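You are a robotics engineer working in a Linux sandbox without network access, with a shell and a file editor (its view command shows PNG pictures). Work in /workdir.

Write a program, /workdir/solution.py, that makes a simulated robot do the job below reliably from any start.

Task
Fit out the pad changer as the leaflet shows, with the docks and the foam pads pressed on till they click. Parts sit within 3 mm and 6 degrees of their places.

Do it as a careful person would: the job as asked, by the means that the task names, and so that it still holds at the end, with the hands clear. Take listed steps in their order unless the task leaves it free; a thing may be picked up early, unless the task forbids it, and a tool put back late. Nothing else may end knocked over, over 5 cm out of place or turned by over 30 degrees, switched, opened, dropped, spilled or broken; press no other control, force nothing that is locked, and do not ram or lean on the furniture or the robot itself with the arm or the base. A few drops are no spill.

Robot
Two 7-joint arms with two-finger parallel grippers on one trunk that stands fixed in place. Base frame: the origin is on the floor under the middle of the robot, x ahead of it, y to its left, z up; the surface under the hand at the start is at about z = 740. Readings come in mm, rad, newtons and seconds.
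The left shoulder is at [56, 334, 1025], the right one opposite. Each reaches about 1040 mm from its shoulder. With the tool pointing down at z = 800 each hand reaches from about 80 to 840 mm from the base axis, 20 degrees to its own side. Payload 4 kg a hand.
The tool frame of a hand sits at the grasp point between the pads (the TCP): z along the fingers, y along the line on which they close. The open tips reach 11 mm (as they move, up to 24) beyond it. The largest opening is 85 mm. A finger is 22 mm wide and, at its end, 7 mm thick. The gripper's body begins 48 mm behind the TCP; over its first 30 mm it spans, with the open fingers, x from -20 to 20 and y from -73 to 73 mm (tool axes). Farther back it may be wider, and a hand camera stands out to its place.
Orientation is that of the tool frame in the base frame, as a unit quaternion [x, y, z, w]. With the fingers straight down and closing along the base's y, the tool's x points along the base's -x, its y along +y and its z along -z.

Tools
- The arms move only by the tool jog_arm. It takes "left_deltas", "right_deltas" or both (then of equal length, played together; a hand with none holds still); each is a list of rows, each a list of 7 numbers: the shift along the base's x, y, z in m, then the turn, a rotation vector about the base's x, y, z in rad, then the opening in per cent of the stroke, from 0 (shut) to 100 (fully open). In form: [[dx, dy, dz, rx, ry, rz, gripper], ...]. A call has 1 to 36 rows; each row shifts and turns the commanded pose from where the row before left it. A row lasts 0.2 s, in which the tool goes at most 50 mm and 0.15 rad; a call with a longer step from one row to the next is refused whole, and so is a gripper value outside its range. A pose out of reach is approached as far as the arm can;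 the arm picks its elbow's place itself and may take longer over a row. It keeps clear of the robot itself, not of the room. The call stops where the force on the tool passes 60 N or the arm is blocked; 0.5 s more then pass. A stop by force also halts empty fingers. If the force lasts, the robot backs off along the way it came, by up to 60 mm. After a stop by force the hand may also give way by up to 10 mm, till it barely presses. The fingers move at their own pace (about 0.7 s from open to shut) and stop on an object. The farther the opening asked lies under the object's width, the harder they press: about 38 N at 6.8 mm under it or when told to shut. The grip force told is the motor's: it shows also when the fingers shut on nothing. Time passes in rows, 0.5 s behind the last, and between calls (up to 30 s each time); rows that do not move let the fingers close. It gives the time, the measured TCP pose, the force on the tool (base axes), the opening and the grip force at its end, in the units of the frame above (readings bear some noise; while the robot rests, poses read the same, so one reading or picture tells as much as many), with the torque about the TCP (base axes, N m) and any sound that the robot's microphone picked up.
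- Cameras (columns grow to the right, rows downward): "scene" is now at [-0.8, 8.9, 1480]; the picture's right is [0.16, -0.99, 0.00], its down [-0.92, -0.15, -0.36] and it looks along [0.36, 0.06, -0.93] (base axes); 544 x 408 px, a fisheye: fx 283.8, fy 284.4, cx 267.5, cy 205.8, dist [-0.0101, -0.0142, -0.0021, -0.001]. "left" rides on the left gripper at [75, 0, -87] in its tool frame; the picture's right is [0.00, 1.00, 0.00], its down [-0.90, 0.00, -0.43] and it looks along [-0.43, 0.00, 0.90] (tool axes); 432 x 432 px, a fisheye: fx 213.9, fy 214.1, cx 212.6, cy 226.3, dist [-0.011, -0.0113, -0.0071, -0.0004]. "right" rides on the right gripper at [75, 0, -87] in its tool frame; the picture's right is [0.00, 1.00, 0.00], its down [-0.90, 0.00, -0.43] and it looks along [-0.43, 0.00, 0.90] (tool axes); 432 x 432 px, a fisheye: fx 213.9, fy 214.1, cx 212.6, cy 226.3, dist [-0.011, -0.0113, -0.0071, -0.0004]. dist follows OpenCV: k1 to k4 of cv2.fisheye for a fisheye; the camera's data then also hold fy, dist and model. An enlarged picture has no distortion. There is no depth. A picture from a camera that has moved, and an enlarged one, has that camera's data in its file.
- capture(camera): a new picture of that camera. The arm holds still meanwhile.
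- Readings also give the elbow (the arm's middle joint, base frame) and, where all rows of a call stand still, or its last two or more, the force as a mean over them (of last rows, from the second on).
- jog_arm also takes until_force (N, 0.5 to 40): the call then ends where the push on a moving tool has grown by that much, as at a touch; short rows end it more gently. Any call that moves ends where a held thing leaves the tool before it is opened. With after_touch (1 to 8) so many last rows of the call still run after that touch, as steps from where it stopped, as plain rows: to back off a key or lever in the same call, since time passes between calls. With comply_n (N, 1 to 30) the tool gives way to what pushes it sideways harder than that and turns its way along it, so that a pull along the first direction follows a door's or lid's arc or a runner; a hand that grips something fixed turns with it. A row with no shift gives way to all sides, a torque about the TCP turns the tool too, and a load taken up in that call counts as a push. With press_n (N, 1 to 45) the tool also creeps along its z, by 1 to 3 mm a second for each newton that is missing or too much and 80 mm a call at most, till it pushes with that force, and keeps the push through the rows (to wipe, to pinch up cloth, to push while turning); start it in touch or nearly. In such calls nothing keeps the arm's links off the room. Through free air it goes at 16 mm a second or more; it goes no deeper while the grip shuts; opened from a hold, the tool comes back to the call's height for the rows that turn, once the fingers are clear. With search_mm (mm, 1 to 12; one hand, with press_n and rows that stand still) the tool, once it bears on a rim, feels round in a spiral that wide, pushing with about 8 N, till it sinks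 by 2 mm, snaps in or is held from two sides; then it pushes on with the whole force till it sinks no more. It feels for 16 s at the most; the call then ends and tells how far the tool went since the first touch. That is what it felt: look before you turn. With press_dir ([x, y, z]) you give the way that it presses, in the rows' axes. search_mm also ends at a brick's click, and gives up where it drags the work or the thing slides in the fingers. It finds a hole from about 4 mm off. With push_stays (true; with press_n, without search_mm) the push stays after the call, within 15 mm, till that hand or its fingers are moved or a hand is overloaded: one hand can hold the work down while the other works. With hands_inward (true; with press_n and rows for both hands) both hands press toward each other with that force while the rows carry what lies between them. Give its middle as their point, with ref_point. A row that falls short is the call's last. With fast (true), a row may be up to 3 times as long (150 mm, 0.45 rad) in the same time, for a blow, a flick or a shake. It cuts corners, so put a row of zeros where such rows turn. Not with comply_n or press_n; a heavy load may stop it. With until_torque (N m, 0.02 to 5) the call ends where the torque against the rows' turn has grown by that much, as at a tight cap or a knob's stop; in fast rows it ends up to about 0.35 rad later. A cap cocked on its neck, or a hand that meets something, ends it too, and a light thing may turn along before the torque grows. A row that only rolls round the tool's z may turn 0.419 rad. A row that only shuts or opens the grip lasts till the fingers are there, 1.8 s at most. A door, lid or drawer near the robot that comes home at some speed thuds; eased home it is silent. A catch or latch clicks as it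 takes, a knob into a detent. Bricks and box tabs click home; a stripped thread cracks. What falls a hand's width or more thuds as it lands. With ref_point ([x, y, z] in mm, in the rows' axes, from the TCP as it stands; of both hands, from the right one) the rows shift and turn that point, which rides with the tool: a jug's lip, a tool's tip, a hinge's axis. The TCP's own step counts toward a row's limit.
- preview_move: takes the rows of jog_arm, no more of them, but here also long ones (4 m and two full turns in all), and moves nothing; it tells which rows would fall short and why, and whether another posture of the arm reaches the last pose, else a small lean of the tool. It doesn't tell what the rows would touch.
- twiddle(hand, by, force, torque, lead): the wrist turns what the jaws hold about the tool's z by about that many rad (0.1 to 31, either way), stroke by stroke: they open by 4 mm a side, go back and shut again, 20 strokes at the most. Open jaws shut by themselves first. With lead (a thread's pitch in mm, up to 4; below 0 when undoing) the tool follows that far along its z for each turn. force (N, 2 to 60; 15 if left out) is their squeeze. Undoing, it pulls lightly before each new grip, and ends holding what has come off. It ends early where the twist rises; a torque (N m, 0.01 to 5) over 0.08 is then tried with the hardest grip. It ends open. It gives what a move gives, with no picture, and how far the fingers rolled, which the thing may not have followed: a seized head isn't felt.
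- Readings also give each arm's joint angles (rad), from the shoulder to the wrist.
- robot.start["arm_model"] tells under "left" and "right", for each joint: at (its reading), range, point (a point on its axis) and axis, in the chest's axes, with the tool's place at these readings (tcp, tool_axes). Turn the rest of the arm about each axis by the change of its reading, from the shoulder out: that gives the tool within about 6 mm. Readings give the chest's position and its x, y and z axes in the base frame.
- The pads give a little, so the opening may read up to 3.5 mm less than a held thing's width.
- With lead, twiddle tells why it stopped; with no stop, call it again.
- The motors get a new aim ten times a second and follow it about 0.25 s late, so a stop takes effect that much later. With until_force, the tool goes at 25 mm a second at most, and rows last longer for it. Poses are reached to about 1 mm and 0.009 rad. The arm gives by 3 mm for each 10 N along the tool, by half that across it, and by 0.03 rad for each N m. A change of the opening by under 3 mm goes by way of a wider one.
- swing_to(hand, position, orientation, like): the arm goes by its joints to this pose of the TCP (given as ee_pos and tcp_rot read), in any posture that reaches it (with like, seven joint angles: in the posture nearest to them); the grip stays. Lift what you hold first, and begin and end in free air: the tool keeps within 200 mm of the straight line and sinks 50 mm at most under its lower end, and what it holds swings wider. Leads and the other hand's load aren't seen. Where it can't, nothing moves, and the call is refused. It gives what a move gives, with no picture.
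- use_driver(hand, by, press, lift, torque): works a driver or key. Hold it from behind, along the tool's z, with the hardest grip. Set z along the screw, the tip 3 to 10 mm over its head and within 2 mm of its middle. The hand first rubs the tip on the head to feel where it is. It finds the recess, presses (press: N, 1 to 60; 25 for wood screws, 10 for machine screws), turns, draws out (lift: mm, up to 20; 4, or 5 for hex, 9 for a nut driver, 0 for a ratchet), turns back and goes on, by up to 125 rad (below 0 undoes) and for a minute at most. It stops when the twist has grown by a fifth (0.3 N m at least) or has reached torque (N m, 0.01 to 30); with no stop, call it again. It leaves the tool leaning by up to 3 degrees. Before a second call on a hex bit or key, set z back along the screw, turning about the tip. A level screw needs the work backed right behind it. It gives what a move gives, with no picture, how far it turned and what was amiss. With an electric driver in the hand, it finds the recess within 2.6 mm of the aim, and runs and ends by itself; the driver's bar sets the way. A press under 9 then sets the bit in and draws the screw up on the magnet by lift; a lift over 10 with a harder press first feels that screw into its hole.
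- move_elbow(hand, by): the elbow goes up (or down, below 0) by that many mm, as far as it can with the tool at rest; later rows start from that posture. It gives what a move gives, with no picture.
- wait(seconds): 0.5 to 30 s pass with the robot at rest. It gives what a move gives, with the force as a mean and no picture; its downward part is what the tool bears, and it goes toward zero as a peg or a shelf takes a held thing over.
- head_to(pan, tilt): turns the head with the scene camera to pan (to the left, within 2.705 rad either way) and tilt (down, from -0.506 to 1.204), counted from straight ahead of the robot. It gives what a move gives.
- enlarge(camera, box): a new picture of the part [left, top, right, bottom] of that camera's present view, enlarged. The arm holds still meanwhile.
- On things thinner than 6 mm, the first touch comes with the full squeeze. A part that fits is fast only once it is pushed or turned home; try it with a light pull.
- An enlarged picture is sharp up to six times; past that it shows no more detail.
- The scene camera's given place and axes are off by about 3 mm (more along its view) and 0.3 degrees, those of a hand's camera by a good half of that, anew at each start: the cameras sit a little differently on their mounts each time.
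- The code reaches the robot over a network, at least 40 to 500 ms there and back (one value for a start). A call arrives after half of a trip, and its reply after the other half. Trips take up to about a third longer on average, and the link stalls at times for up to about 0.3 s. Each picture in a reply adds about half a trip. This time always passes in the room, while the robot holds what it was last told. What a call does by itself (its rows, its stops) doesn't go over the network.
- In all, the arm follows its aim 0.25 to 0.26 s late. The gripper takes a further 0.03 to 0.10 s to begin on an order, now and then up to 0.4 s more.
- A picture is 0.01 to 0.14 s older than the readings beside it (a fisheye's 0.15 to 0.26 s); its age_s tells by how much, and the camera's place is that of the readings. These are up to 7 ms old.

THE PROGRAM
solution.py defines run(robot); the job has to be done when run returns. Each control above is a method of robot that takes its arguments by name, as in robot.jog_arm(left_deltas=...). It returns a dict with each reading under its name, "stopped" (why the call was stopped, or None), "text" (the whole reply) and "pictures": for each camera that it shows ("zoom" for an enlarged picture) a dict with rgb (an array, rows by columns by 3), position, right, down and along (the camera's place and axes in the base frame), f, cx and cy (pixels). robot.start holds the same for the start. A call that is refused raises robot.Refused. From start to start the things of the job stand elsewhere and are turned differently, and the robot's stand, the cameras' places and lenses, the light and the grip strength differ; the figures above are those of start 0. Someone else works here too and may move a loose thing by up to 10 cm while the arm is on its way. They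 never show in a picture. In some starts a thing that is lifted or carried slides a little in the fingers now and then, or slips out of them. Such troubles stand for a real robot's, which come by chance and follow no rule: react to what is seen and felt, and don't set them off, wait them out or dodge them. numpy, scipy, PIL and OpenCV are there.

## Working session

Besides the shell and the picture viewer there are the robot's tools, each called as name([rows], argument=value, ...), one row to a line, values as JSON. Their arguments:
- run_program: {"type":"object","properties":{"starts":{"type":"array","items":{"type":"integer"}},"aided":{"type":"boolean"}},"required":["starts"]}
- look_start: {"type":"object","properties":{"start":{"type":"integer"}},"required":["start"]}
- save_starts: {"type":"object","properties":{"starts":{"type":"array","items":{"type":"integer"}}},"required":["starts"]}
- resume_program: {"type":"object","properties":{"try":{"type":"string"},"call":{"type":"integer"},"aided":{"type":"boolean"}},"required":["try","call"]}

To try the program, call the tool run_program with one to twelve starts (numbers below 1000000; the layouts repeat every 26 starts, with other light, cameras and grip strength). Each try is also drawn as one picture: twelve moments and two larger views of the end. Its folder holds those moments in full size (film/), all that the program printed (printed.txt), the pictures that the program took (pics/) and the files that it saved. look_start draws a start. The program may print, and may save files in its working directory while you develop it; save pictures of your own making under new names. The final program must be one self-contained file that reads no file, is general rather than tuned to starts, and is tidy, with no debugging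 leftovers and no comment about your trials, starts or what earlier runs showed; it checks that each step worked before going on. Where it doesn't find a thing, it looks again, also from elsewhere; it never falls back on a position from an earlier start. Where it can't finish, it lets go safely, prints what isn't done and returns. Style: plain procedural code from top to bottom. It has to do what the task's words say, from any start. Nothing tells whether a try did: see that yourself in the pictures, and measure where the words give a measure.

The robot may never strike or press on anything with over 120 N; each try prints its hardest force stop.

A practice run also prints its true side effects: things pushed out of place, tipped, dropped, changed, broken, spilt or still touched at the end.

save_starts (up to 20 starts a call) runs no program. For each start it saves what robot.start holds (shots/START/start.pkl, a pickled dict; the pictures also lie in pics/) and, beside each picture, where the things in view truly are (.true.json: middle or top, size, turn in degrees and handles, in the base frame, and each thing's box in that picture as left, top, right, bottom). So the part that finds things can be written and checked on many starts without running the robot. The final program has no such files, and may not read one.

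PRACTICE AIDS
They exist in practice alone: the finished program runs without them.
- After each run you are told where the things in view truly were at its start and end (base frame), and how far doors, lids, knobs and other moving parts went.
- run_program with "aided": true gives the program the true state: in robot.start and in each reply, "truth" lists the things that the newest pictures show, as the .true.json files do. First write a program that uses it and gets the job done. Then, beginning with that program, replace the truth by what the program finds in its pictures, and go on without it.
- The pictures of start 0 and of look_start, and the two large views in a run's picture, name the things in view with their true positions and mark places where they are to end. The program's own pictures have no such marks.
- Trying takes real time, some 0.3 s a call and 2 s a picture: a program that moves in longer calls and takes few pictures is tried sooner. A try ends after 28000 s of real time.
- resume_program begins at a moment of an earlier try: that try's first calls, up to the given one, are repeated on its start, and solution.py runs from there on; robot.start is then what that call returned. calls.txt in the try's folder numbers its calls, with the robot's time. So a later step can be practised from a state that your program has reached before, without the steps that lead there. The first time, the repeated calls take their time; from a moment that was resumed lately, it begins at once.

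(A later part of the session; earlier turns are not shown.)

run_program(starts=[2,1,8,9], aided=true)

```text
start 2: the program ran to its end; ended at 737 s after 390 calls; force stops 0; side effects: none; picture: runs/013_start2/film.png
truly, at the start (base frame, mm): large backing plate middle [670.0, 334.0, 771.0], turned 61.0 degrees; small backing plate middle [750.0, -184.0, 771.0], turned 90.0 degrees; large backing plate middle [793.0, 188.0, 757.0], turned -113.0 degrees; small backing plate middle [708.0, -70.0, 771.0], turned 91.0 degrees; short dock middle [756.0, 337.0, 765.0], turned 136.0 degrees; blue spot pad middle [490.0, -169.0, 756.0], turned 153.0 degrees; tall dock middle [690.0, 218.0, 776.0], turned -42.0 degrees; purple spot pad middle [666.0, -313.0, 760.0], turned 12.0 degrees; short dock middle [823.0, 415.0, 755.0], turned 120.0 degrees; green spot pad middle [792.0, -320.0, 750.0], turned -132.0 degrees; tall dock middle [494.0, 258.0, 766.0], turned 88.0 degrees; red spot pad middle [718.0, -408.0, 750.0], turned -167.0 degrees; pad changer base middle [590.0, 5.0, 759.0], turned -90.0 degrees; pad changer kit board middle [635.0, 5.0, 756.0], turned -90.0 degrees
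truly, at the end (base frame, mm): large backing plate middle [598.0, 104.0, 787.0], turned 61.0 degrees; small backing plate middle [598.0, -94.0, 809.0], turned 133.0 degrees; large backing plate middle [598.0, -28.0, 787.0], turned -150.0 degrees; small backing plate middle [598.0, 38.0, 809.0], turned 106.0 degrees; short dock middle [598.0, 104.0, 771.0], turned 106.0 degrees; blue spot pad middle [598.0, 104.0, 810.0], turned 173.0 degrees; tall dock middle [598.0, -94.0, 782.0], turned -41.0 degrees; purple spot pad middle [598.0, 38.0, 832.0], turned 11.0 degrees; short dock middle [598.0, -28.0, 771.0], turned 154.0 degrees; green spot pad middle [598.0, -28.0, 810.0], turned -161.0 degrees; tall dock middle [598.0, 38.0, 782.0], turned 88.0 degrees; red spot pad middle [598.0, -94.0, 832.0], turned -167.0 degrees
The pad changer is fitted out.

start 1: the program ran to its end; ended at 769 s after 381 calls; force stops 0; side effects: none; picture: runs/013_start1/film.png
truly, at the start (base frame, mm): large backing plate middle [478.0, 17.0, 761.0], turned 55.0 degrees; small backing plate middle [517.0, -169.0, 771.0], turned -87.0 degrees; large backing plate middle [494.0, 157.0, 761.0], turned -65.0 degrees; small backing plate middle [527.0, -246.0, 771.0], turned 8.0 degrees; short dock middle [737.0, 92.0, 765.0], turned 28.0 degrees; blue spot pad middle [784.0, -307.0, 756.0], turned 135.0 degrees; tall dock middle [646.0, 189.0, 776.0], turned -45.0 degrees; purple spot pad middle [581.0, -315.0, 760.0], turned -168.0 degrees; short dock middle [609.0, 280.0, 765.0], turned -105.0 degrees; green spot pad middle [664.0, -387.0, 760.0], turned 61.0 degrees; tall dock middle [761.0, 375.0, 754.0], turned 180.0 degrees; red spot pad middle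 [773.0, -399.0, 757.0], turned 18.0 degrees; pad changer base middle [590.0, -45.0, 759.0], turned -90.0 degrees; pad changer kit board middle [635.0, -45.0, 756.0], turned -90.0 degrees
truly, at the end (base frame, mm): large backing plate middle [598.0, -78.0, 787.0], turned 55.0 degrees; small backing plate middle [598.0, -12.0, 809.0], turned -86.0 degrees; large backing plate middle [598.0, 54.0, 787.0], turned -65.0 degrees; small backing plate middle [598.0, -144.0, 809.0], turned 7.0 degrees; short dock middle [598.0, -78.0, 771.0], turned 88.0 degrees; blue spot pad middle [598.0, 54.0, 810.0], turned 108.0 degrees; tall dock middle [598.0, -12.0, 782.0], turned -45.0 degrees; purple spot pad middle [598.0, -12.0, 832.0], turned -166.0 degrees; short dock middle [598.0, 54.0, 771.0], turned -114.0 degrees; green spot pad middle [598.0, -78.0, 810.0], turned 77.0 degrees; tall dock middle [598.0, -144.0, 782.0], turned -64.0 degrees; red spot pad middle [598.0, -144.0, 832.0], turned 90.0 degrees
The pad changer is fitted out.

start 8: the program ran to its end; ended at 1076 s after 403 calls; force stops 0; side effects: none; picture: runs/013_start8/film.png
truly, at the start (base frame, mm): large backing plate middle [779.0, 426.0, 761.0], turned -107.0 degrees; small backing plate middle [484.0, -280.0, 754.0], turned -160.0 degrees; large backing plate middle [496.0, 318.0, 761.0], turned 119.0 degrees; small backing plate middle [668.0, 276.0, 771.0], turned 24.0 degrees; short dock middle [707.0, 162.0, 765.0], turned 115.0 degrees; blue spot pad middle [552.0, -165.0, 760.0], turned 156.0 degrees; tall dock middle [447.0, 391.0, 754.0], turned -96.0 degrees; purple spot pad middle [582.0, -327.0, 760.0], turned -46.0 degrees; short dock middle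 [697.0, 483.0, 754.0], turned -178.0 degrees; green spot pad middle [657.0, -164.0, 760.0], turned -141.0 degrees; tall dock middle [735.0, 333.0, 776.0], turned -140.0 degrees; red spot pad middle [775.0, -248.0, 757.0], turned 106.0 degrees; pad changer base middle [590.0, 55.0, 759.0], turned -90.0 degrees; pad changer kit board middle [635.0, 55.0, 756.0], turned -90.0 degrees; pad changer leaflet middle [889.0, 50.0, 873.0], turned -93.0 degrees
truly, at the end (base frame, mm): large backing plate middle [779.0, 426.0, 761.0], turned -107.0 degrees; small backing plate middle [484.0, -280.0, 754.0], turned -160.0 degrees; large backing plate middle [496.0, 318.0, 761.0], turned 119.0 degrees; small backing plate middle [668.0, 276.0, 771.0], turned 24.0 degrees; short dock middle [598.0, 22.0, 771.0], turned 114.0 degrees; blue spot pad middle [552.0, -165.0, 760.0], turned 156.0 degrees; tall dock middle [447.0, 391.0, 754.0], turned -96.0 degrees; purple spot pad middle [582.0, -327.0, 760.0], turned -46.0 degrees; short dock middle [407.0, -6.0, 754.0], turned 180.0 degrees; green spot pad middle [657.0, -164.0, 760.0], turned -141.0 degrees; tall dock middle [735.0, 333.0, 776.0], turned -140.0 degrees; red spot pad middle [775.0, -248.0, 757.0], turned 106.0 degrees
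Not done: short dock at hole 1, tall dock at hole 2, tall dock at hole 4, large plate at hole 1, large plate at hole 3, small plate at hole 2, small plate at hole 4, blue pad at hole 1, green pad at hole 3, purple pad at hole 2, red pad at hole 4

start 9: the program ran to its end; ended at 635 s after 355 calls; force stops 0; side effects: none; picture: runs/013_start9/film.png
truly, at the start (base frame, mm): large backing plate middle [519.0, 171.0, 771.0], turned -176.0 degrees; small backing plate middle [493.0, -387.0, 761.0], turned -76.0 degrees; large backing plate middle [485.0, 31.0, 761.0], turned 69.0 degrees; small backing plate middle [485.0, -210.0, 761.0], turned -161.0 degrees; short dock middle [759.0, 220.0, 765.0], turned -87.0 degrees; blue spot pad middle [700.0, -402.0, 760.0], turned 104.0 degrees; tall dock middle [794.0, -14.0, 754.0], turned -89.0 degrees; purple spot pad middle [832.0, -488.0, 750.0], turned 172.0 degrees; short dock middle [630.0, 233.0, 765.0], turned -131.0 degrees; green spot pad middle [755.0, -195.0, 760.0], turned 45.0 degrees; tall dock middle [621.0, 158.0, 776.0], turned 81.0 degrees; red spot pad middle [636.0, -496.0, 756.0], turned -55.0 degrees; pad changer base middle [590.0, -95.0, 759.0], turned -90.0 degrees; pad changer kit board middle [635.0, -95.0, 756.0], turned -90.0 degrees
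truly, at the end (base frame, mm): large backing plate middle [598.0, 4.0, 787.0], turned -170.0 degrees; small backing plate middle [598.0, -193.0, 809.0], turned -75.0 degrees; large backing plate middle [598.0, -127.0, 787.0], turned 69.0 degrees; small backing plate middle [598.0, -62.0, 809.0], turned -160.0 degrees; short dock middle [598.0, -128.0, 771.0], turned -87.0 degrees; blue spot pad middle [598.0, 4.0, 810.0], turned 105.0 degrees; tall dock middle [598.0, -194.0, 782.0], turned 27.0 degrees; purple spot pad middle [598.0, -62.0, 832.0], turned 142.0 degrees; short dock middle [598.0, 4.0, 771.0], turned -134.0 degrees; green spot pad middle [598.0, -127.0, 810.0], turned 90.0 degrees; tall dock middle [598.0, -62.0, 782.0], turned 81.0 degrees; red spot pad middle [598.0, -193.0, 832.0], turned -58.0 degrees
The pad changer is fitted out.
```

```bash
cd /workdir; python3 brief.py 013_start8 | cut -c1-260 | head -12;  python3 brief.py 013_start2 013_start1 013_start9 | cut -c1-260 | grep -E '##|STAGE|srch|FAIL|NOT|UNSEEN|RECH|HUNT| x|END|\+[a-z]|STOP'
```

```text
## 013_start8
 |0+12
39 short dock t89 h0/1: L17.0/-96*STAGE (t88 .69#1) L15.5/-96*STAGE G setdown (t89 .70#2) (none) (t25 .74#3) (none) |0+12 +red pad [ 774.6 -248. 755.9] t25 s0.74 err [-0.4 0. -1.1] T2 +short dock [506.1 313.1 766.5] t34 s0.32 err [-200.9 151.1 1
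62 short dock t34 h0/2: NONE (none) NOTTHERE (none) (none) |0+12 +short dock [693.3 322.4 768.9] t150 s0.32 err [-13.7 160.4 3
73 short dock t150 h0/3: L35.2/156*STAGE (t160 .40#4) NOTTHERE (none) (none) |0+12 +short dock [706.1 188.1 767.8] t159 s0.31 err [-0.9 26.1 2.8
87 short dock t159 h0/4: NONE (t0 .71#5) NOTTHERE (none) (none) |0+12 +short dock [801.8 430.4 755.1] t55 s0.31 err [ 94.8 268.4 -9
98 short dock t0 h2/1: L5.9/0 (t1 .71#6) L3.7/0 G (t1 .60#7) m2/2 Pc seat(t1 .74#8) OK |1+11
122 short dock t55 h0/5: NONE (none) NOTTHERE (none) (none) |1+10 HUNT +short dock [675.6 278.5 766.6] t27 s0.48 err [ 77.6 256.5 -4
176 short dock t27 h0/6: NONE (t27 .36#9) NOTTHERE (none) (none) |1+10 HUNT (none) (none) |1+11 +short dock [508.3 314.8 764.3] t63 s0.31 err [-89.7 292.8 -6
259 short dock t63 h0/11: NONE (none) NOTTHERE (none) (none) |1+11 +short dock [801.8 430.5 755.1] t55 s0.32 err [203.8 408.5 -1
270 short dock t55 h0/12: NONE (none) NOTTHERE (none) (none) |1+11 +short dock [566.4 376.3 766.3] t40 s0.32 err [-31.6 354.3 -4
281 short dock t40 h0/13: L7.0/24 (t153 .42#10) NOTTHERE (none) (none) |1+10 HUNT +short dock [709.6 -57.5 766.2] t170 s0.45 err [111.6 -79.5 -
## 013_start2
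39 short dock t176 h0/1: L33.1/156*STAGE (t179 .77#1) L31.7/156*STAGE G setdown (t88 .70#2) |0+12 +short dock [408.8 5. 751. ] t88 s0.70 err [-0.2 -1. -3. ] T9
64 short dock t0 h0/2: L5.4/12 (t0 .81#3) L3.4/12 G (t0 .65#4) m2/0 srch Pc seat(t1 .77#5) OK |1+11
137 tall dock t0 h3/1: L2.8/12 (t0 .82#12) L0.9/12 G (t0 .53#13) m1/1 srch Pc seat(t0 .78#14) OK |4+8
188 large plate t52 h2/1: L16.6/59 (t50 .88#18) L25.4/999*STAGE (t52 .63#19) L23.0/999*STAGE G setdown (t91 .60#20) |5+7 +large plate [406.5 5.7 763.6] t91 s0.60 err [-0.5 -0.3 -1.4]
390  733.9 END cpu 241
## 013_start1
39 short dock t0 h0/1: L5.0/0 (t0 .83#1) L3.1/0 G (t1 .69#2) m2/0 srch Pc seat(t0 .80#3) OK |1+11
65 short dock t29 h2/1: R6.7/0 (t0 .80#4) x x x x x x x R8.3/24 G (t5 .86#5) m1/0 srch Pc seat(t0 .84#6) OK |2+10
96 tall dock t0 h1/1: L2.6/0 (t0 .90#7) L0.6/0 G (t0 .62#8) m2/1 srch Pc seat(t0 .88#9) OK |3+9
121 tall dock t93 h3/1: R16.1/-96*STAGE (none) NOTTHERE |3+9 +tall dock [762.1 374.3 753.8] t88 s0.44 err [ 1.1 -0.7 -0.2]
133 tall dock t88 h3/2: L15.5/-84*STAGE (t88 .82#10) L15.7/-84*STAGE G setdown (t88 .78#11) |3+9 +tall dock [ 405.6 -105.7 753.6] t88 s0.78 err [-0.4 0.3 -0.4
331 purple pad t3 h1/1: R3.1/0 (t1 .80#34) R2.3/0 G (t2 .75#35) m1/2 srch Pc seat(t1 .83#36) OK |11+1
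381  765.1 END cpu 246
## 013_start9
62 short dock t0 h2/1: L5.7/12 (t0 .77#4) L3.7/12 G (t0 .65#5) m2/1 srch Pc seat(t0 .82#6) OK |2+10
111 tall dock t89 h3/1: R17.7/-119*STAGE (t89 .68#10) R15.8/-119*STAGE G setdown (t88 .74#11) |3+9 +tall dock [404.8 -95.3 752.8] t88 s0.74 err [-0.2 -0.3 -1.2]
355  632.7 END cpu 209
```

```bash
cd /workdir; ls; wc -l src/*.py; cat build.sh; cat src/a_model.py
```

```text
brief.py
build.sh
collect.py
data
dev.py
lib0.py
lib1.py
lib2.py
mont.py
pics
pics_of.py
runs
shots
show.py
solution.py
src
start0
t_arm.py
t_avg.py
t_cache.py
t_cal.py
t_col.py
t_common.py
t_dim.py
t_fitc.py
t_hand.py
t_head.py
t_leaf.py
t_pad.py
t_pad2.py
t_plan.py
t_prof.py
t_replay.py
t_setup.py
t_w2.py
t_white.py
t_x.py
truth.py
v
  191 src/a_model.py
  287 src/b_vision.py
  264 src/c_plan.py
  599 src/d_act.py
  120 src/z_dev.py
 1461 total
#!/bin/sh
cd /workdir
if [ "$1" = final ]; then cat src/[a-y]_*.py > solution.py; else cat src/[a-z]_*.py > solution.py; fi
python3 -c "import ast;ast.parse(open('solution.py').read())"
"""Fit out the pad changer: docks into the base, backing plates into the docks, pads on top.

Every part is a body of revolution, so its pose is a middle and an axis (pointing to its top).
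Poses come from fitting the part's outline to the edges in enlarged pictures. Lengths are in mm.
"""
from contextlib import suppress
from functools import lru_cache
from types import SimpleNamespace

import cv2
import numpy as np
from scipy.spatial.distance import cdist
from scipy.spatial.transform import Rotation

cv2.setNumThreads(1)
UP = np.array([0.0, 0.0, 1.0])


# ---------------------------------------------------------------- the kit

def shape(outer, bore, rims, skin, grip, pinch):
    """Describe a part by (radius, height) pairs, with heights counted from its lower end.

    outer, bore: the profile; rims: circles that show as edges, with their weight when not in silhouette;
    skin: circles that have (1) or lack (0) the part's colour; grip: the band the fingers may hold;
    pinch: the heights of two faces to pinch, and how near to the axis the fingertips go for that.
    """
    outer, bore = np.array(outer, float), np.array(bore, float)
    height = outer[-1, 1]
    levels = np.arange(-1, round(height * 5) + 2) / 5
    solid = np.where((levels > 0.1) & (levels < height - 0.1), 1, 0)
    walls = [(a, b) for a, b in zip(outer, outer[1:]) if b[1] - a[1] > 2]

    def circles(rows, spacing):
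        out = []
        for r, z, value in rows:
            n = max(12, round(2 * np.pi * r / spacing))
            t = (np.arange(n) + 0.5) * 2 * np.pi / n
            out.append(np.stack([r * np.cos(t), r * np.sin(t), z + 0 * t, -np.sin(t), np.cos(t), 0 * t,
                                 value + 0 * t, 2 * np.pi * r / n + 0 * t], 1))
        return np.vstack(out)

    slices = [(np.interp(z, outer[:, 1], outer[:, 0]), z, 0) for z in np.linspace(0, height, round(height / 4) + 1)]
    slices += [(r, z, 0) for r, z in outer] + [(outer[:, 0].max() / 2, grip[1], 0)]
    return dict(height=height, radius=outer[:, 0].max(), walls=walls, grip=np.array(grip) - height / 2, pinch=pinch,
                outside=np.interp(levels, outer[:, 1], outer[:, 0]) * solid,
                inside=np.interp(levels, bore[:, 1], bore[:, 0]),
                rims=circles(rims, 1.8), skin=circles(skin, 4), hull=circles(slices, 5)[:, :3])


def dock(height):
    return shape(outer=[(9.3, 0), (10.2, 0.9), (10.2, 11.9), (14, 12), (14, height)],
                 bore=[(6.5, 0), (6.5, height - 1.5), (8, height)],
                 rims=[(10.2, 0.5, 1), (6.5, 0, 1), (14, 12.4, 1), (14, height, 1), (6.5, height - 1.5, 0.7), (7.8, height, 0.3)],
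                 skin=[(8.4, 0, 1), (10.2, 6, 1), (12.3, 11.9, 1), (11, height, 1)] + [(14, z, 1) for z in range(16, height - 3, 5)],
                 grip=(12, height), pinch=(0, height, -6))


def plate(r):
    return shape(outer=[(5, 0), (6, 1), (6, 19.9), (11, 20), (r, 24), (r, 33.3), (r - 2, 34), (4, 34.1), (4, 39), (2.5, 42)],
                 bore=[(-1, 0), (-1, 42)],
                 rims=[(5.5, 0.5, 1), (r, 24.3, 1), (r, 33.3, 0.6), (r - 2, 34, 1), (5, 34, 1), (3.2, 41.3, 0.6)],
                 skin=[(6, 8, 0), (r / 2 + 5.5, 22, 1), (r, 26, 1), (r, 30, 1), (r / 2 + 2, 34.1, 0), (4, 37, 1)],
                 grip=(24, 33), pinch=(21, 34, r - 10))


def pad(r):
    return shape(outer=[(r - 1.4, 0), (r - 1.2, 2), (r, 5), (r, 17), (r - 1.3, 20)], bore=[(5, 0), (5, 20)],
                 rims=[(r - 1.4, 0, 0.5), (5, 0, 1.5), (r - 1.2, 2, 1), (r, 5, 0), (r, 17, 0), (r - 1.3, 20, 0.3), (5, 20, 3)],
                 skin=[(r / 2 + 3, 0, 0), (r, 7, 1), (r, 15, 1), (r / 2 + 3, 20, 1)],
                 grip=(4, 18), pinch=(0, 20, r - 18))


SHAPES = {"short dock": dock(30), "tall dock": dock(52), "large plate": plate(25), "small plate": plate(18),
          "blue pad": pad(27), "green pad": pad(27), "red pad": pad(20), "purple pad": pad(20)}
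# Hue (degrees), its tolerance and the least saturation of the coloured parts.
HUES = {"large plate": (47, 16, 0.45), "small plate": (47, 16, 0.45), "blue pad": (212, 18, 0.5),
        "green pad": (140, 30, 0.3), "red pad": (2, 18, 0.45), "purple pad": (277, 24, 0.3)}

# The kit board, in a frame at the middle of the base's top face: x away from the label, y to the left.
BOARD_X, BOARD_Y, BOARD_Z, TABLE_Z = (-85, 175), 390, -18, -28
BASE_X, BASE_Y = 40, 135
HOLES = [(8, 99), (8, 33), (8, -33), (8, -99)]
HOLE_RADIUS = 10.6
# Holders on the board: x, y, radius, height.
HOLDERS = [(120, 135, 11.5, 22), (120, 50, 11.5, 22), (120, -40, 11.5, 22), (120, -115, 11.5, 22),
           (115, 335, 15.7, 14), (115, 270, 15.7, 14), (-15, 330, 15.7, 14), (-15, 200, 15.7, 14),
           (120, -250, 2.5, 8), (120, -335, 2.5, 8), (-5, -210, 2.5, 8), (-5, -310, 2.5, 8)]
BOARD_COLOUR = np.array([76, 88, 100])
LEAFLET_Y, LEAFLET_HEIGHT, LEAFLET_LEAN = 212, 302, 0.5

# The leaflet's steps in their order. Each seat: part, hole (from the left), height of the part's
# middle over the base, how deep it goes in, and whether it clicks.
STEPS = [[("short dock", 0, 3, 12, True), ("short dock", 2, 3, 12, True)],
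         [("tall dock", 1, 14, 12, True), ("tall dock", 3, 14, 12, True)],
         [("large plate", 0, 19, 20, False), ("large plate", 2, 19, 20, False)],
         [("small plate", 1, 41, 20, False), ("small plate", 3, 41, 20, False)],
         [("blue pad", 0, 42, 8, True), ("green pad", 2, 42, 8, True)],
         [("purple pad", 1, 64, 8, True), ("red pad", 3, 64, 8, True)]]


def unit(v):
    return v / (np.linalg.norm(v, axis=-1, keepdims=True) + 1e-12)


def turned(rotvec):
    return Rotation.from_rotvec(rotvec).as_matrix()


def angle(a, b):
    return np.degrees(np.arccos(np.clip(a @ b, -1, 1)))


def frame_about(axis, toward):
    """Columns x, y, z with z along the axis and x as near to `toward` as it can be."""
    x = unit(toward - (toward @ axis) * axis + [1e-7, 2e-7, 3e-7])
    x = unit(x - (x @ axis) * axis)
    return np.stack([x, np.cross(axis, x), axis], 1)


def surface(kind, middle, axis):
    """Points all over a part."""
    form = SHAPES[kind]
    return middle + (form["hull"] - UP * form["height"] / 2) @ frame_about(axis, np.ones(3)).T


@lru_cache(maxsize=4000)
def seen_from(kind, layer, elevation, distance):
    """The rows of a part's edges (or skin) that show from an eye in the part's own x-z plane."""
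    form = SHAPES[kind]
    eye = np.array([np.cos(elevation), 0, np.sin(elevation)]) * distance
    rows = [form[layer]]
    for (r0, z0), (r1, z1) in form["walls"] if layer == "rims" else []:
        cos = (r0 + (r1 - r0) * (eye[2] - z0) / (z1 - z0)) / (eye[0] + 1e-6)
        if abs(cos) < 0.97:
            length = np.hypot(r1 - r0, z1 - z0)
            n = round(length / 1.8)
            share = (np.arange(n)[:, None] + 0.5) / n
            for sin in (np.sqrt(1 - cos ** 2), -np.sqrt(1 - cos ** 2)):
                run = np.array([(r1 - r0) * cos, (r1 - r0) * sin, z1 - z0])
                rows.append(np.hstack([[r0 * cos, r0 * sin, z0] + share * run,
                                       np.tile([*run / length, 1, length / n], (n, 1))]))
    rows = np.vstack(rows)
    ahead = np.array([-2.8, -1.6, -0.8, 0.8, 1.6, 2.8, 4.5, 7, 10, 13, 16, 20, 24, 28, 33, 38, 44])
    probes = rows[:, None, :3] + ahead[:, None] * unit(eye - rows[:, :3])[:, None]
    level = np.clip(np.round(probes[..., 2] * 5).astype(int) + 1, 0, len(form["outside"]) - 1)
    radius = np.hypot(probes[..., 0], probes[..., 1])
    solid = (radius < form["outside"][level] - 0.1) & (radius > form["inside"][level] + 0.1)
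    if layer == "rims":
        rows[:, 6] = np.maximum(rows[:, 6], ~solid[:, ahead < 0].any(1))
    return rows[~solid[:, ahead > 0].any(1) & ((rows[:, 6] > 0) | (layer == "skin"))]


def outline(kind, middle, axis, eye, layer="rims"):
    """The points of a part's edges (or skin) seen from an eye: places, directions, values, lengths."""
    foot = middle - axis * SHAPES[kind]["height"] / 2
    frame = frame_about(axis, eye - foot)
    x, _, z = (eye - foot) @ frame
    rows = seen_from(kind, layer, round(np.arctan2(z, x) * 30) / 30, 1.2 ** round(np.log(np.hypot(x, z)) / np.log(1.2)))
    return foot + rows[:, :3] @ frame.T, rows[:, 3:6] @ frame.T, rows[:, 6], rows[:, 7]


def line(a, b, spacing):
    a, b = np.array(a, float), np.array(b, float)
    n = round(np.linalg.norm(b - a) / spacing)
    return [[*(a + (b - a) * (i + 0.5) / n), *unit(b - a)] for i in range(n)]


def board_outline():
    """The edges of the base and the board that show from above: places and directions."""
    rows = []
    for (x0, x1), y, z, spacing in (((-BASE_X, BASE_X), BASE_Y, 0, 5), (BOARD_X, BOARD_Y, BOARD_Z, 10)):
        corners = [[x0, -y, z], [x1, -y, z], [x1, y, z], [x0, y, z], [x0, -y, z]]
        for a, b in zip(corners, corners[1:]):
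            rows += line(a, b, spacing)
    circles = [(x, y, 0, HOLE_RADIUS) for x, y in HOLES]
    circles += [(x, y, BOARD_Z + height, r - wall) for x, y, r, height in HOLDERS if r > 5 for wall in (0, 5)]
    for x, y, z, r in circles:
        rows += [[x + r * np.cos(t), y + r * np.sin(t), z, -np.sin(t), np.cos(t), 0] for t in np.arange(24) * np.pi / 12]
    return np.array(rows)[:, :3], np.array(rows)[:, 3:]


def leaflet_outline():
    """The leaflet's border and panel lines, from the middle of its lower edge."""
    up, left = np.array([np.sin(LEAFLET_LEAN), 0, np.cos(LEAFLET_LEAN)]), np.array([0, 1.0, 0])
    rows = []
    for v in (0, 96, 184, 272, LEAFLET_HEIGHT):
        rows += line(v * up - LEAFLET_Y * left, v * up + LEAFLET_Y * left, 8)
    for u in (-LEAFLET_Y, -67.5, 67.5, LEAFLET_Y):
        rows += line(u * left, u * left + 272 * up, 8)
    return np.array(rows)[:, :3], np.array(rows)[:, 3:]
```

```bash
cd /workdir; cat src/b_vision.py
```

```text
# ---------------------------------------------------------------- pictures

def make_view(picture, fix, gain):
    """Prepare an enlarged picture, allowing for the camera's error (shift and turn, in its axes) and cast."""
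    tone = cv2.GaussianBlur(16 * np.sqrt(picture["rgb"].astype(np.float32) + 6), (0, 0), 0.8)
    view = dict(rgb=(picture["rgb"] * gain).astype(np.float32), tone=tone, fingers=None,
                f=picture["f"], centre=np.array([picture["cx"], picture["cy"]]),
                told_eye=np.array(picture["position"], float),
                told_axes=np.stack([picture[k] for k in ("right", "down", "along")], 1),
                dx=cv2.Scharr(tone, -1, 1, 0) / 32, dy=cv2.Scharr(tone, -1, 0, 1) / 32)
    view["busy"] = cv2.dilate(np.sqrt((view["dx"] ** 2 + view["dy"] ** 2).sum(-1)), np.ones((3, 3)))
    return correct(view, fix)


def correct(view, fix):
    view["fix"] = fix
    view["eye"] = view["told_eye"] + view["told_axes"] @ fix[:3]
    view["axes"] = view["told_axes"] @ turned(fix[3:])
    return view


def project(view, points):
    q = (points - view["eye"]) @ view["axes"]
    return q[..., :2] / np.maximum(q[..., 2:], 1) * view["f"] + view["centre"]


def sample(image, pixels):
    pixels = pixels.astype(np.float32)
    return cv2.remap(image, pixels[..., 0], pixels[..., 1], cv2.INTER_LINEAR, borderMode=cv2.BORDER_REPLICATE)


def in_sight(view, points):
    """Which points lie inside the picture and are not hidden by the hand's own fingers."""
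    pixels = project(view, points)
    seen = ((pixels > 2) & (pixels < np.array(view["rgb"].shape[1::-1]) - 3)).all(-1)
    if view["fingers"]:
        tcp, rotation, boxes = view["fingers"]
        start = (view["eye"] - tcp) @ rotation
        ray = (points - view["eye"]) @ rotation + 1e-9
        cuts = (boxes[:, :, None] - start) / ray
        enter, leave = cuts.min(1).max(-1), cuts.max(1).min(-1)
        seen &= ~((enter < leave) & (enter < 1) & (leave > 0)).any(0)
    return seen


def colour_match(view, pixels, kind):
    """How well each pixel has the part's colour, from 0 to 1."""
    hue, saturation, value = np.moveaxis(cv2.cvtColor(sample(view["rgb"], pixels), cv2.COLOR_RGB2HSV), -1, 0)
    if kind == "short dock":
        return np.clip((88 - value) / 25, 0, 1) * np.clip((25 - saturation * value) / 8, 0, 1)
    if kind == "tall dock":
        darkest = 25 if view["fingers"] else 65  # White looks grey in the hand's shadow.
        return np.clip((value / darkest - 1) / 0.6, 0, 1) * np.clip((0.21 - saturation) / 0.07, 0, 1)
    middle, spread, least = HUES[kind]
    off = abs((hue - middle + 180) % 360 - 180)
    return np.clip((spread - off) / 5, 0, 1) * np.clip((saturation - least) / 0.1, 0, 1) * np.clip(value / 15 - 1, 0, 1)


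def match_edges(view, points, directions, sigma):
    """Seek an edge across each point, about sigma away at most.

    Gives the direction of the search, the distance to the edge, how well it fits, and the share of
    the point's length that the picture shows.
    """
    rays = points - view["eye"]
    across = np.cross(directions, unit(rays))
    shown = np.linalg.norm(across, axis=1) * in_sight(view, points)
    across = unit(across)
    pixels = project(view, points)
    tangent = unit(project(view, points + 0.1 * directions) - pixels)
    normal = tangent[:, ::-1] * [-1, 1]
    scale = ((project(view, points + across) - pixels) * normal).sum(1) + 1e-9
    width = max(sigma * np.median(abs(scale)), 1.0)
    steps = np.arange(-int(2 * width) - 4, int(2 * width) + 5)
    grid = pixels[:, None] + steps[:, None] * normal[:, None]
    dx, dy = sample(view["dx"], grid), sample(view["dy"], grid)
    nx, ny = normal.astype(np.float32).T[:, :, None, None]
    strength = np.sqrt(((dx * nx + dy * ny) ** 2).sum(-1))
    slant = np.sqrt(((dy * nx - dx * ny) ** 2).sum(-1))
    nearby = cv2.dilate(strength, np.ones((1, 7), np.uint8))
    fit = strength ** 2 / (strength ** 2 + 1.2 + 6 * slant ** 2) * np.minimum(1, 2 * strength / (nearby + 1e-6))
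    before, here, after = strength[:, :-2], strength[:, 1:-1], strength[:, 2:]
    peak = (here >= before) & (here > after)
    offset = steps[1:-1] + np.where(peak, (after - before) / (4 * here - 2 * before - 2 * after + 1e-6), 0)
    fit = fit[:, 1:-1] * peak * np.exp(-0.5 * (offset / width) ** 2)
    best = np.arange(len(points)), fit.argmax(1)
    return across, offset[best] / scale, fit[best], shown


def pixel_weight(view, place):
    """The weight of one edge point: the inverse square of its expected error."""
    return 1 / (0.3 ** 2 + (np.linalg.norm(place - view["eye"]) / view["f"]) ** 2)


def score_part(kind, middle, axis, view):
    """How well a pose explains a picture, from 0 to 1: by edges of every direction, colour and a plain skin."""
    points, directions, weights, lengths = outline(kind, middle, axis, view["eye"])
    across, _, fit, shown = match_edges(view, points, directions, 0.5)
    weights = weights * lengths
    ways = (across @ view["axes"][:, :2] @ [np.cos(np.arange(6) * np.pi / 6), np.sin(np.arange(6) * np.pi / 6)]) ** 4
    shares = (fit * shown * weights) @ ways / np.maximum((shown * weights) @ ways, 0.5 * weights @ ways)
    edges = np.sqrt(shares.mean() * shares.min())
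    skin, _, coloured, _ = outline(kind, middle, axis, view["eye"], "skin")
    seen = in_sight(view, skin)
    if not (seen & (coloured == 1)).any():
        return 0.0
    pixels = project(view, skin)
    wrong = abs(colour_match(view, pixels[None], kind)[0] - coloured)
    scale = view["f"] / np.linalg.norm(middle - view["eye"])
    inner = seen & (cdist(pixels, project(view, points)).min(1) > 1.2 * scale + 3)
    clutter = np.clip(sample(view["busy"], pixels[None])[0, inner] / 8 - 1, 0, 3).sum() / (inner.sum() + 3)
    return (edges * min(1.0, 1.15 - wrong[seen].mean()) * min(1.0, 1.5 - 1.5 * wrong[seen & (coloured == 1)].mean())
            * np.clip(1.1 - 1.5 * clutter, 0.2, 1))


def fit_part(kind, middle, axis, view, prior=None, sigmas=(2.8, 2, 1.4, 1, 0.7, 0.5)):
    """Move a pose onto the edges in a view. prior(middle, axis) gives extra (row, value) equations."""
    for sigma in sigmas:
        points, directions, weights, _ = outline(kind, middle, axis, view["eye"])
        across, miss, fit, shown = match_edges(view, points, directions, sigma)
        slope = np.hstack([across, np.cross(points - middle, across)])
        weights = weights * fit * shown * pixel_weight(view, middle) * 0.2
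        matrix, vector = np.diag([0.02] * 3 + [30.0] * 3) + slope.T * weights @ slope, slope.T @ (weights * miss)
        for row, value in prior(middle, axis) if prior else []:
            matrix += np.outer(row, row)
            vector += row * value
        step = np.linalg.solve(matrix, vector)
        middle, axis = middle + step[:3], turned(step[3:]) @ axis
    return dict(kind=kind, middle=middle, axis=axis, view=view, prior=prior, ray=unit(middle - view["eye"]),
                score=score_part(kind, middle, axis, view))


def flatten(view, place, frame, half, step):
    """Redraw a picture on a plane through a place; gives its points, their pixels and the run of its edges."""
    u, v = (np.arange(-round(h / step), round(h / step) + 1) * step for h in half)
    grid = place + u[:, None, None] * frame[:, 0] + v[None, :, None] * frame[:, 1]
    pixels = project(view, grid)
    blur = 0.35 * step * view["f"] / np.linalg.norm(place - view["eye"])
    tone = sample(cv2.GaussianBlur(view["tone"], (0, 0), blur), pixels)
    du, dv = cv2.Scharr(tone, -1, 0, 1) / 32, cv2.Scharr(tone, -1, 1, 0) / 32
    energy = (du ** 2 + dv ** 2).sum(-1)
    runs = np.stack([(dv ** 2 - du ** 2).sum(-1), -2 * (du * dv).sum(-1)], -1)
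    runs /= (0.7 * energy + 0.3 * cv2.dilate(energy, np.ones((3, 3))) + 5)[..., None]
    runs *= ((pixels > 0) & (pixels < view["rgb"].shape[1::-1])).all(-1)[..., None]
    return grid, pixels, cv2.GaussianBlur(runs, (0, 0), 0.7)


def on_plane(view, place, frame, points):
    """Where points appear on that plane."""
    eye, rays = (view["eye"] - place) @ frame, (points - view["eye"]) @ frame
    return eye[:2] - rays[:, :2] * eye[2] / rays[:, 2:]


def stamp(template, spots, values, step):
    """Add values to a template whose middle is the plane's origin."""
    cells = np.round(spots / step).astype(int) + np.array(template.shape[:2]) // 2
    inside = ((cells >= 0) & (cells < template.shape[:2])).all(1)
    np.add.at(template, tuple(cells[inside].T), values[inside])


def stamp_edges(template, view, place, frame, points, directions, weights, step):
    spots = on_plane(view, place, frame, points)
    run = on_plane(view, place, frame, points + directions) - spots
    weights = weights * np.linalg.norm(run, axis=1)
    double = 2 * np.arctan2(run[:, 1], run[:, 0])
    values = np.stack([np.cos(double), np.sin(double)], 1) * weights[:, None] / (weights.sum() + 1e-9)
    stamp(template[..., :2], spots, values, step)


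def sphere(count):
    """Directions spread evenly all round, with straight up and down among them."""
    z = np.linspace(1, -1, count)
    t = np.arange(count) * np.pi * (3 - np.sqrt(5))
    return np.stack([np.sqrt(1 - z ** 2) * np.cos(t), np.sqrt(1 - z ** 2) * np.sin(t), z], 1)


def guesses(kind, view, place, half, axes, normal=None, spots=1, each=4):
    """Slide the part's outline over a picture, for each axis; gives the best poses at the best spots."""
    step = 1.3
    frame = frame_about(unit(view["eye"] - place) if normal is None else normal, np.array([1.0, 0, 0]))
    slant = abs(unit(view["eye"] - place) @ frame[:, 2])
    rim = round(np.hypot(SHAPES[kind]["radius"], SHAPES[kind]["height"] / 2) / slant / step) + 2
    grid, pixels, runs = flatten(view, place, frame, np.array(half) + rim * step, step)
    colour = colour_match(view, pixels, kind).astype(np.float32)
    area = cv2.blur(colour, (rim, rim))[rim:-rim, rim:-rim] > 0.12
    if not area.any():
        return []
    (u0, u1), (v0, v1) = ((k.min(), k.max() + 1) for k in np.nonzero(area))
    field = np.dstack([runs, colour - 0.5])[u0:u1 + 2 * rim, v0:v1 + 2 * rim]
    grid = grid[u0 + rim:u1 + rim, v0 + rim:v1 + rim]
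    maps = []
    for axis in axes:
        template = np.zeros((2 * rim + 1, 2 * rim + 1, 3), np.float32)
        points, directions, weights, lengths = outline(kind, place, axis, view["eye"])
        stamp_edges(template, view, place, frame, points, directions, weights * lengths * in_sight(view, points), step)
        points, _, coloured, _ = outline(kind, place, axis, view["eye"], "skin")
        stamp(template[..., 2], on_plane(view, place, frame, points), (coloured - 0.5) * 0.8 / max(len(points), 1), step)
        maps.append(cv2.matchTemplate(field, template, cv2.TM_CCORR))
    maps = np.array(maps)
    best, found = maps.max(0), []
    for _ in range(spots):
        u, v = np.unravel_index(best.argmax(), best.shape)
        if found and best[u, v] < 0.35:
            break
        near = slice(max(u - 8, 0), u + 9), slice(max(v - 8, 0), v + 9)
        local = maps[:, near[0], near[1]].reshape(len(axes), -1)
        peaks, poses = local.max(1), []
        for _ in range(each):
            k = peaks.argmax()
            poses.append((grid[near].reshape(-1, 3)[local[k].argmax()], axes[k]))
            peaks[axes @ axes[k] > 0.93] = -1
        found.append(poses)
        best[max(u - 14, 0):u + 15, max(v - 14, 0):v + 15] = -1
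    return found


def best_fit(kind, poses, view, prior):
    return max((fit_part(kind, middle, axis, view, prior) for middle, axis in poses), key=lambda part: part["score"])


def polish(part):
    """Fit again from poses that look alike, as long as that improves the fit."""
    for _ in range(3):
        middle, axis, ray = part["middle"], part["axis"], part["ray"]
        level, across, _ = frame_about(axis, ray).T
        poses = [(middle + axis * shift, axis * end) for shift in (-12, -6, 0, 6, 12) for end in (1, -1)]
        poses += [(middle, turned(0.22 * way) @ axis) for way in (level, -level, across, -across)]
        poses += [(middle + ray * shift, axis) for shift in (-8, 8)]
        poses += [(middle, 2 * (axis @ ray) * ray - axis), (middle, UP)]
        other = best_fit(part["kind"], poses, part["view"], part["prior"])
        if other["score"] < part["score"] + 0.015:
            break
        part = other
    return part


def spot_fixture(model, view, place, half):
    """The rough pose (origin, heading) of the board or the leaflet, up to `half` away from a place."""
    step, frame = 3.0, np.eye(3)
    points, directions = model
    turns = [turned(UP * heading) for heading in np.radians(np.arange(-20, 20.1, 1))]
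    rim = np.ceil(np.max([abs(on_plane(view, place, frame, place + points @ t.T)).max(0) for t in turns], 0) / step)
    grid, _, runs = flatten(view, place, frame, half + rim * step, step)
    found = []
    for turn in turns:
        template = np.zeros((*(2 * rim.astype(int) + 1), 2), np.float32)
        stamp_edges(template, view, place, frame, place + points @ turn.T, directions @ turn.T, np.ones(len(points)), step)
        _, score, _, (v, u) = cv2.minMaxLoc(cv2.matchTemplate(runs, template, cv2.TM_CCORR))
        found.append((score, grid[u + int(rim[0]), v + int(rim[1])], np.arctan2(turn[1, 0], turn[0, 0])))
    return np.append(*max(found, key=lambda entry: entry[0])[1:])


def fit_fixture(model, stand, slack, views, camera_slack=(1e-3, 1e-6), sigmas=(5, 4, 3, 2, 1.5, 1, 0.7, 0.5, 0.4, 0.4)):
    """Fit a fixture's stand (origin and heading) and one camera's error to its views, each within its slack.

    Gives the stand, the camera's error and the share of the edges that were found.
    """
    places, runs = model
    slack = np.concatenate([slack, np.repeat(camera_slack, 3)])
    expected = values = np.concatenate([stand, views[0]["fix"]])
    for sigma in sigmas:
        matrix, vector = np.diag(1 / slack ** 2), (expected - values) / slack ** 2
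        turn, hits, total = turned(UP * values[3]), 0, 1e-9
        points = values[:3] + places @ turn.T
        for view in views:
            correct(view, values[4:])
            across, miss, fit, shown = match_edges(view, points, runs @ turn.T, sigma)
            slope = np.hstack([across, np.cross(points - values[:3], across)[:, 2:], -across @ view["told_axes"],
                               -np.cross(points - view["eye"], across) @ view["told_axes"]])
            weights = fit * shown * pixel_weight(view, values[:3]) * 0.3
            matrix += slope.T * weights @ slope
            vector += slope.T @ (weights * miss)
            hits, total = hits + (fit * shown).sum(), total + shown.sum()
        values = values + np.linalg.solve(matrix, vector)
    for view in views:
        correct(view, values[4:])
    return values[:4], values[4:], hits / total


def colour_gain(views, stand):
    """The factors for red, green and blue that give the board its proper colour."""
    x, y = np.meshgrid([-60, 60, 80, 150], np.arange(-360, 361, 10))
    points = stand[:3] + np.stack([x.ravel(), y.ravel(), np.full(x.size, BOARD_Z)], 1) @ turned(UP * stand[3]).T
    colours = [sample(view["rgb"], project(view, points)[None])[0, in_sight(view, points)] for view in views]
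    return BOARD_COLOUR / np.maximum(np.median(np.vstack(colours), 0), 1)
```

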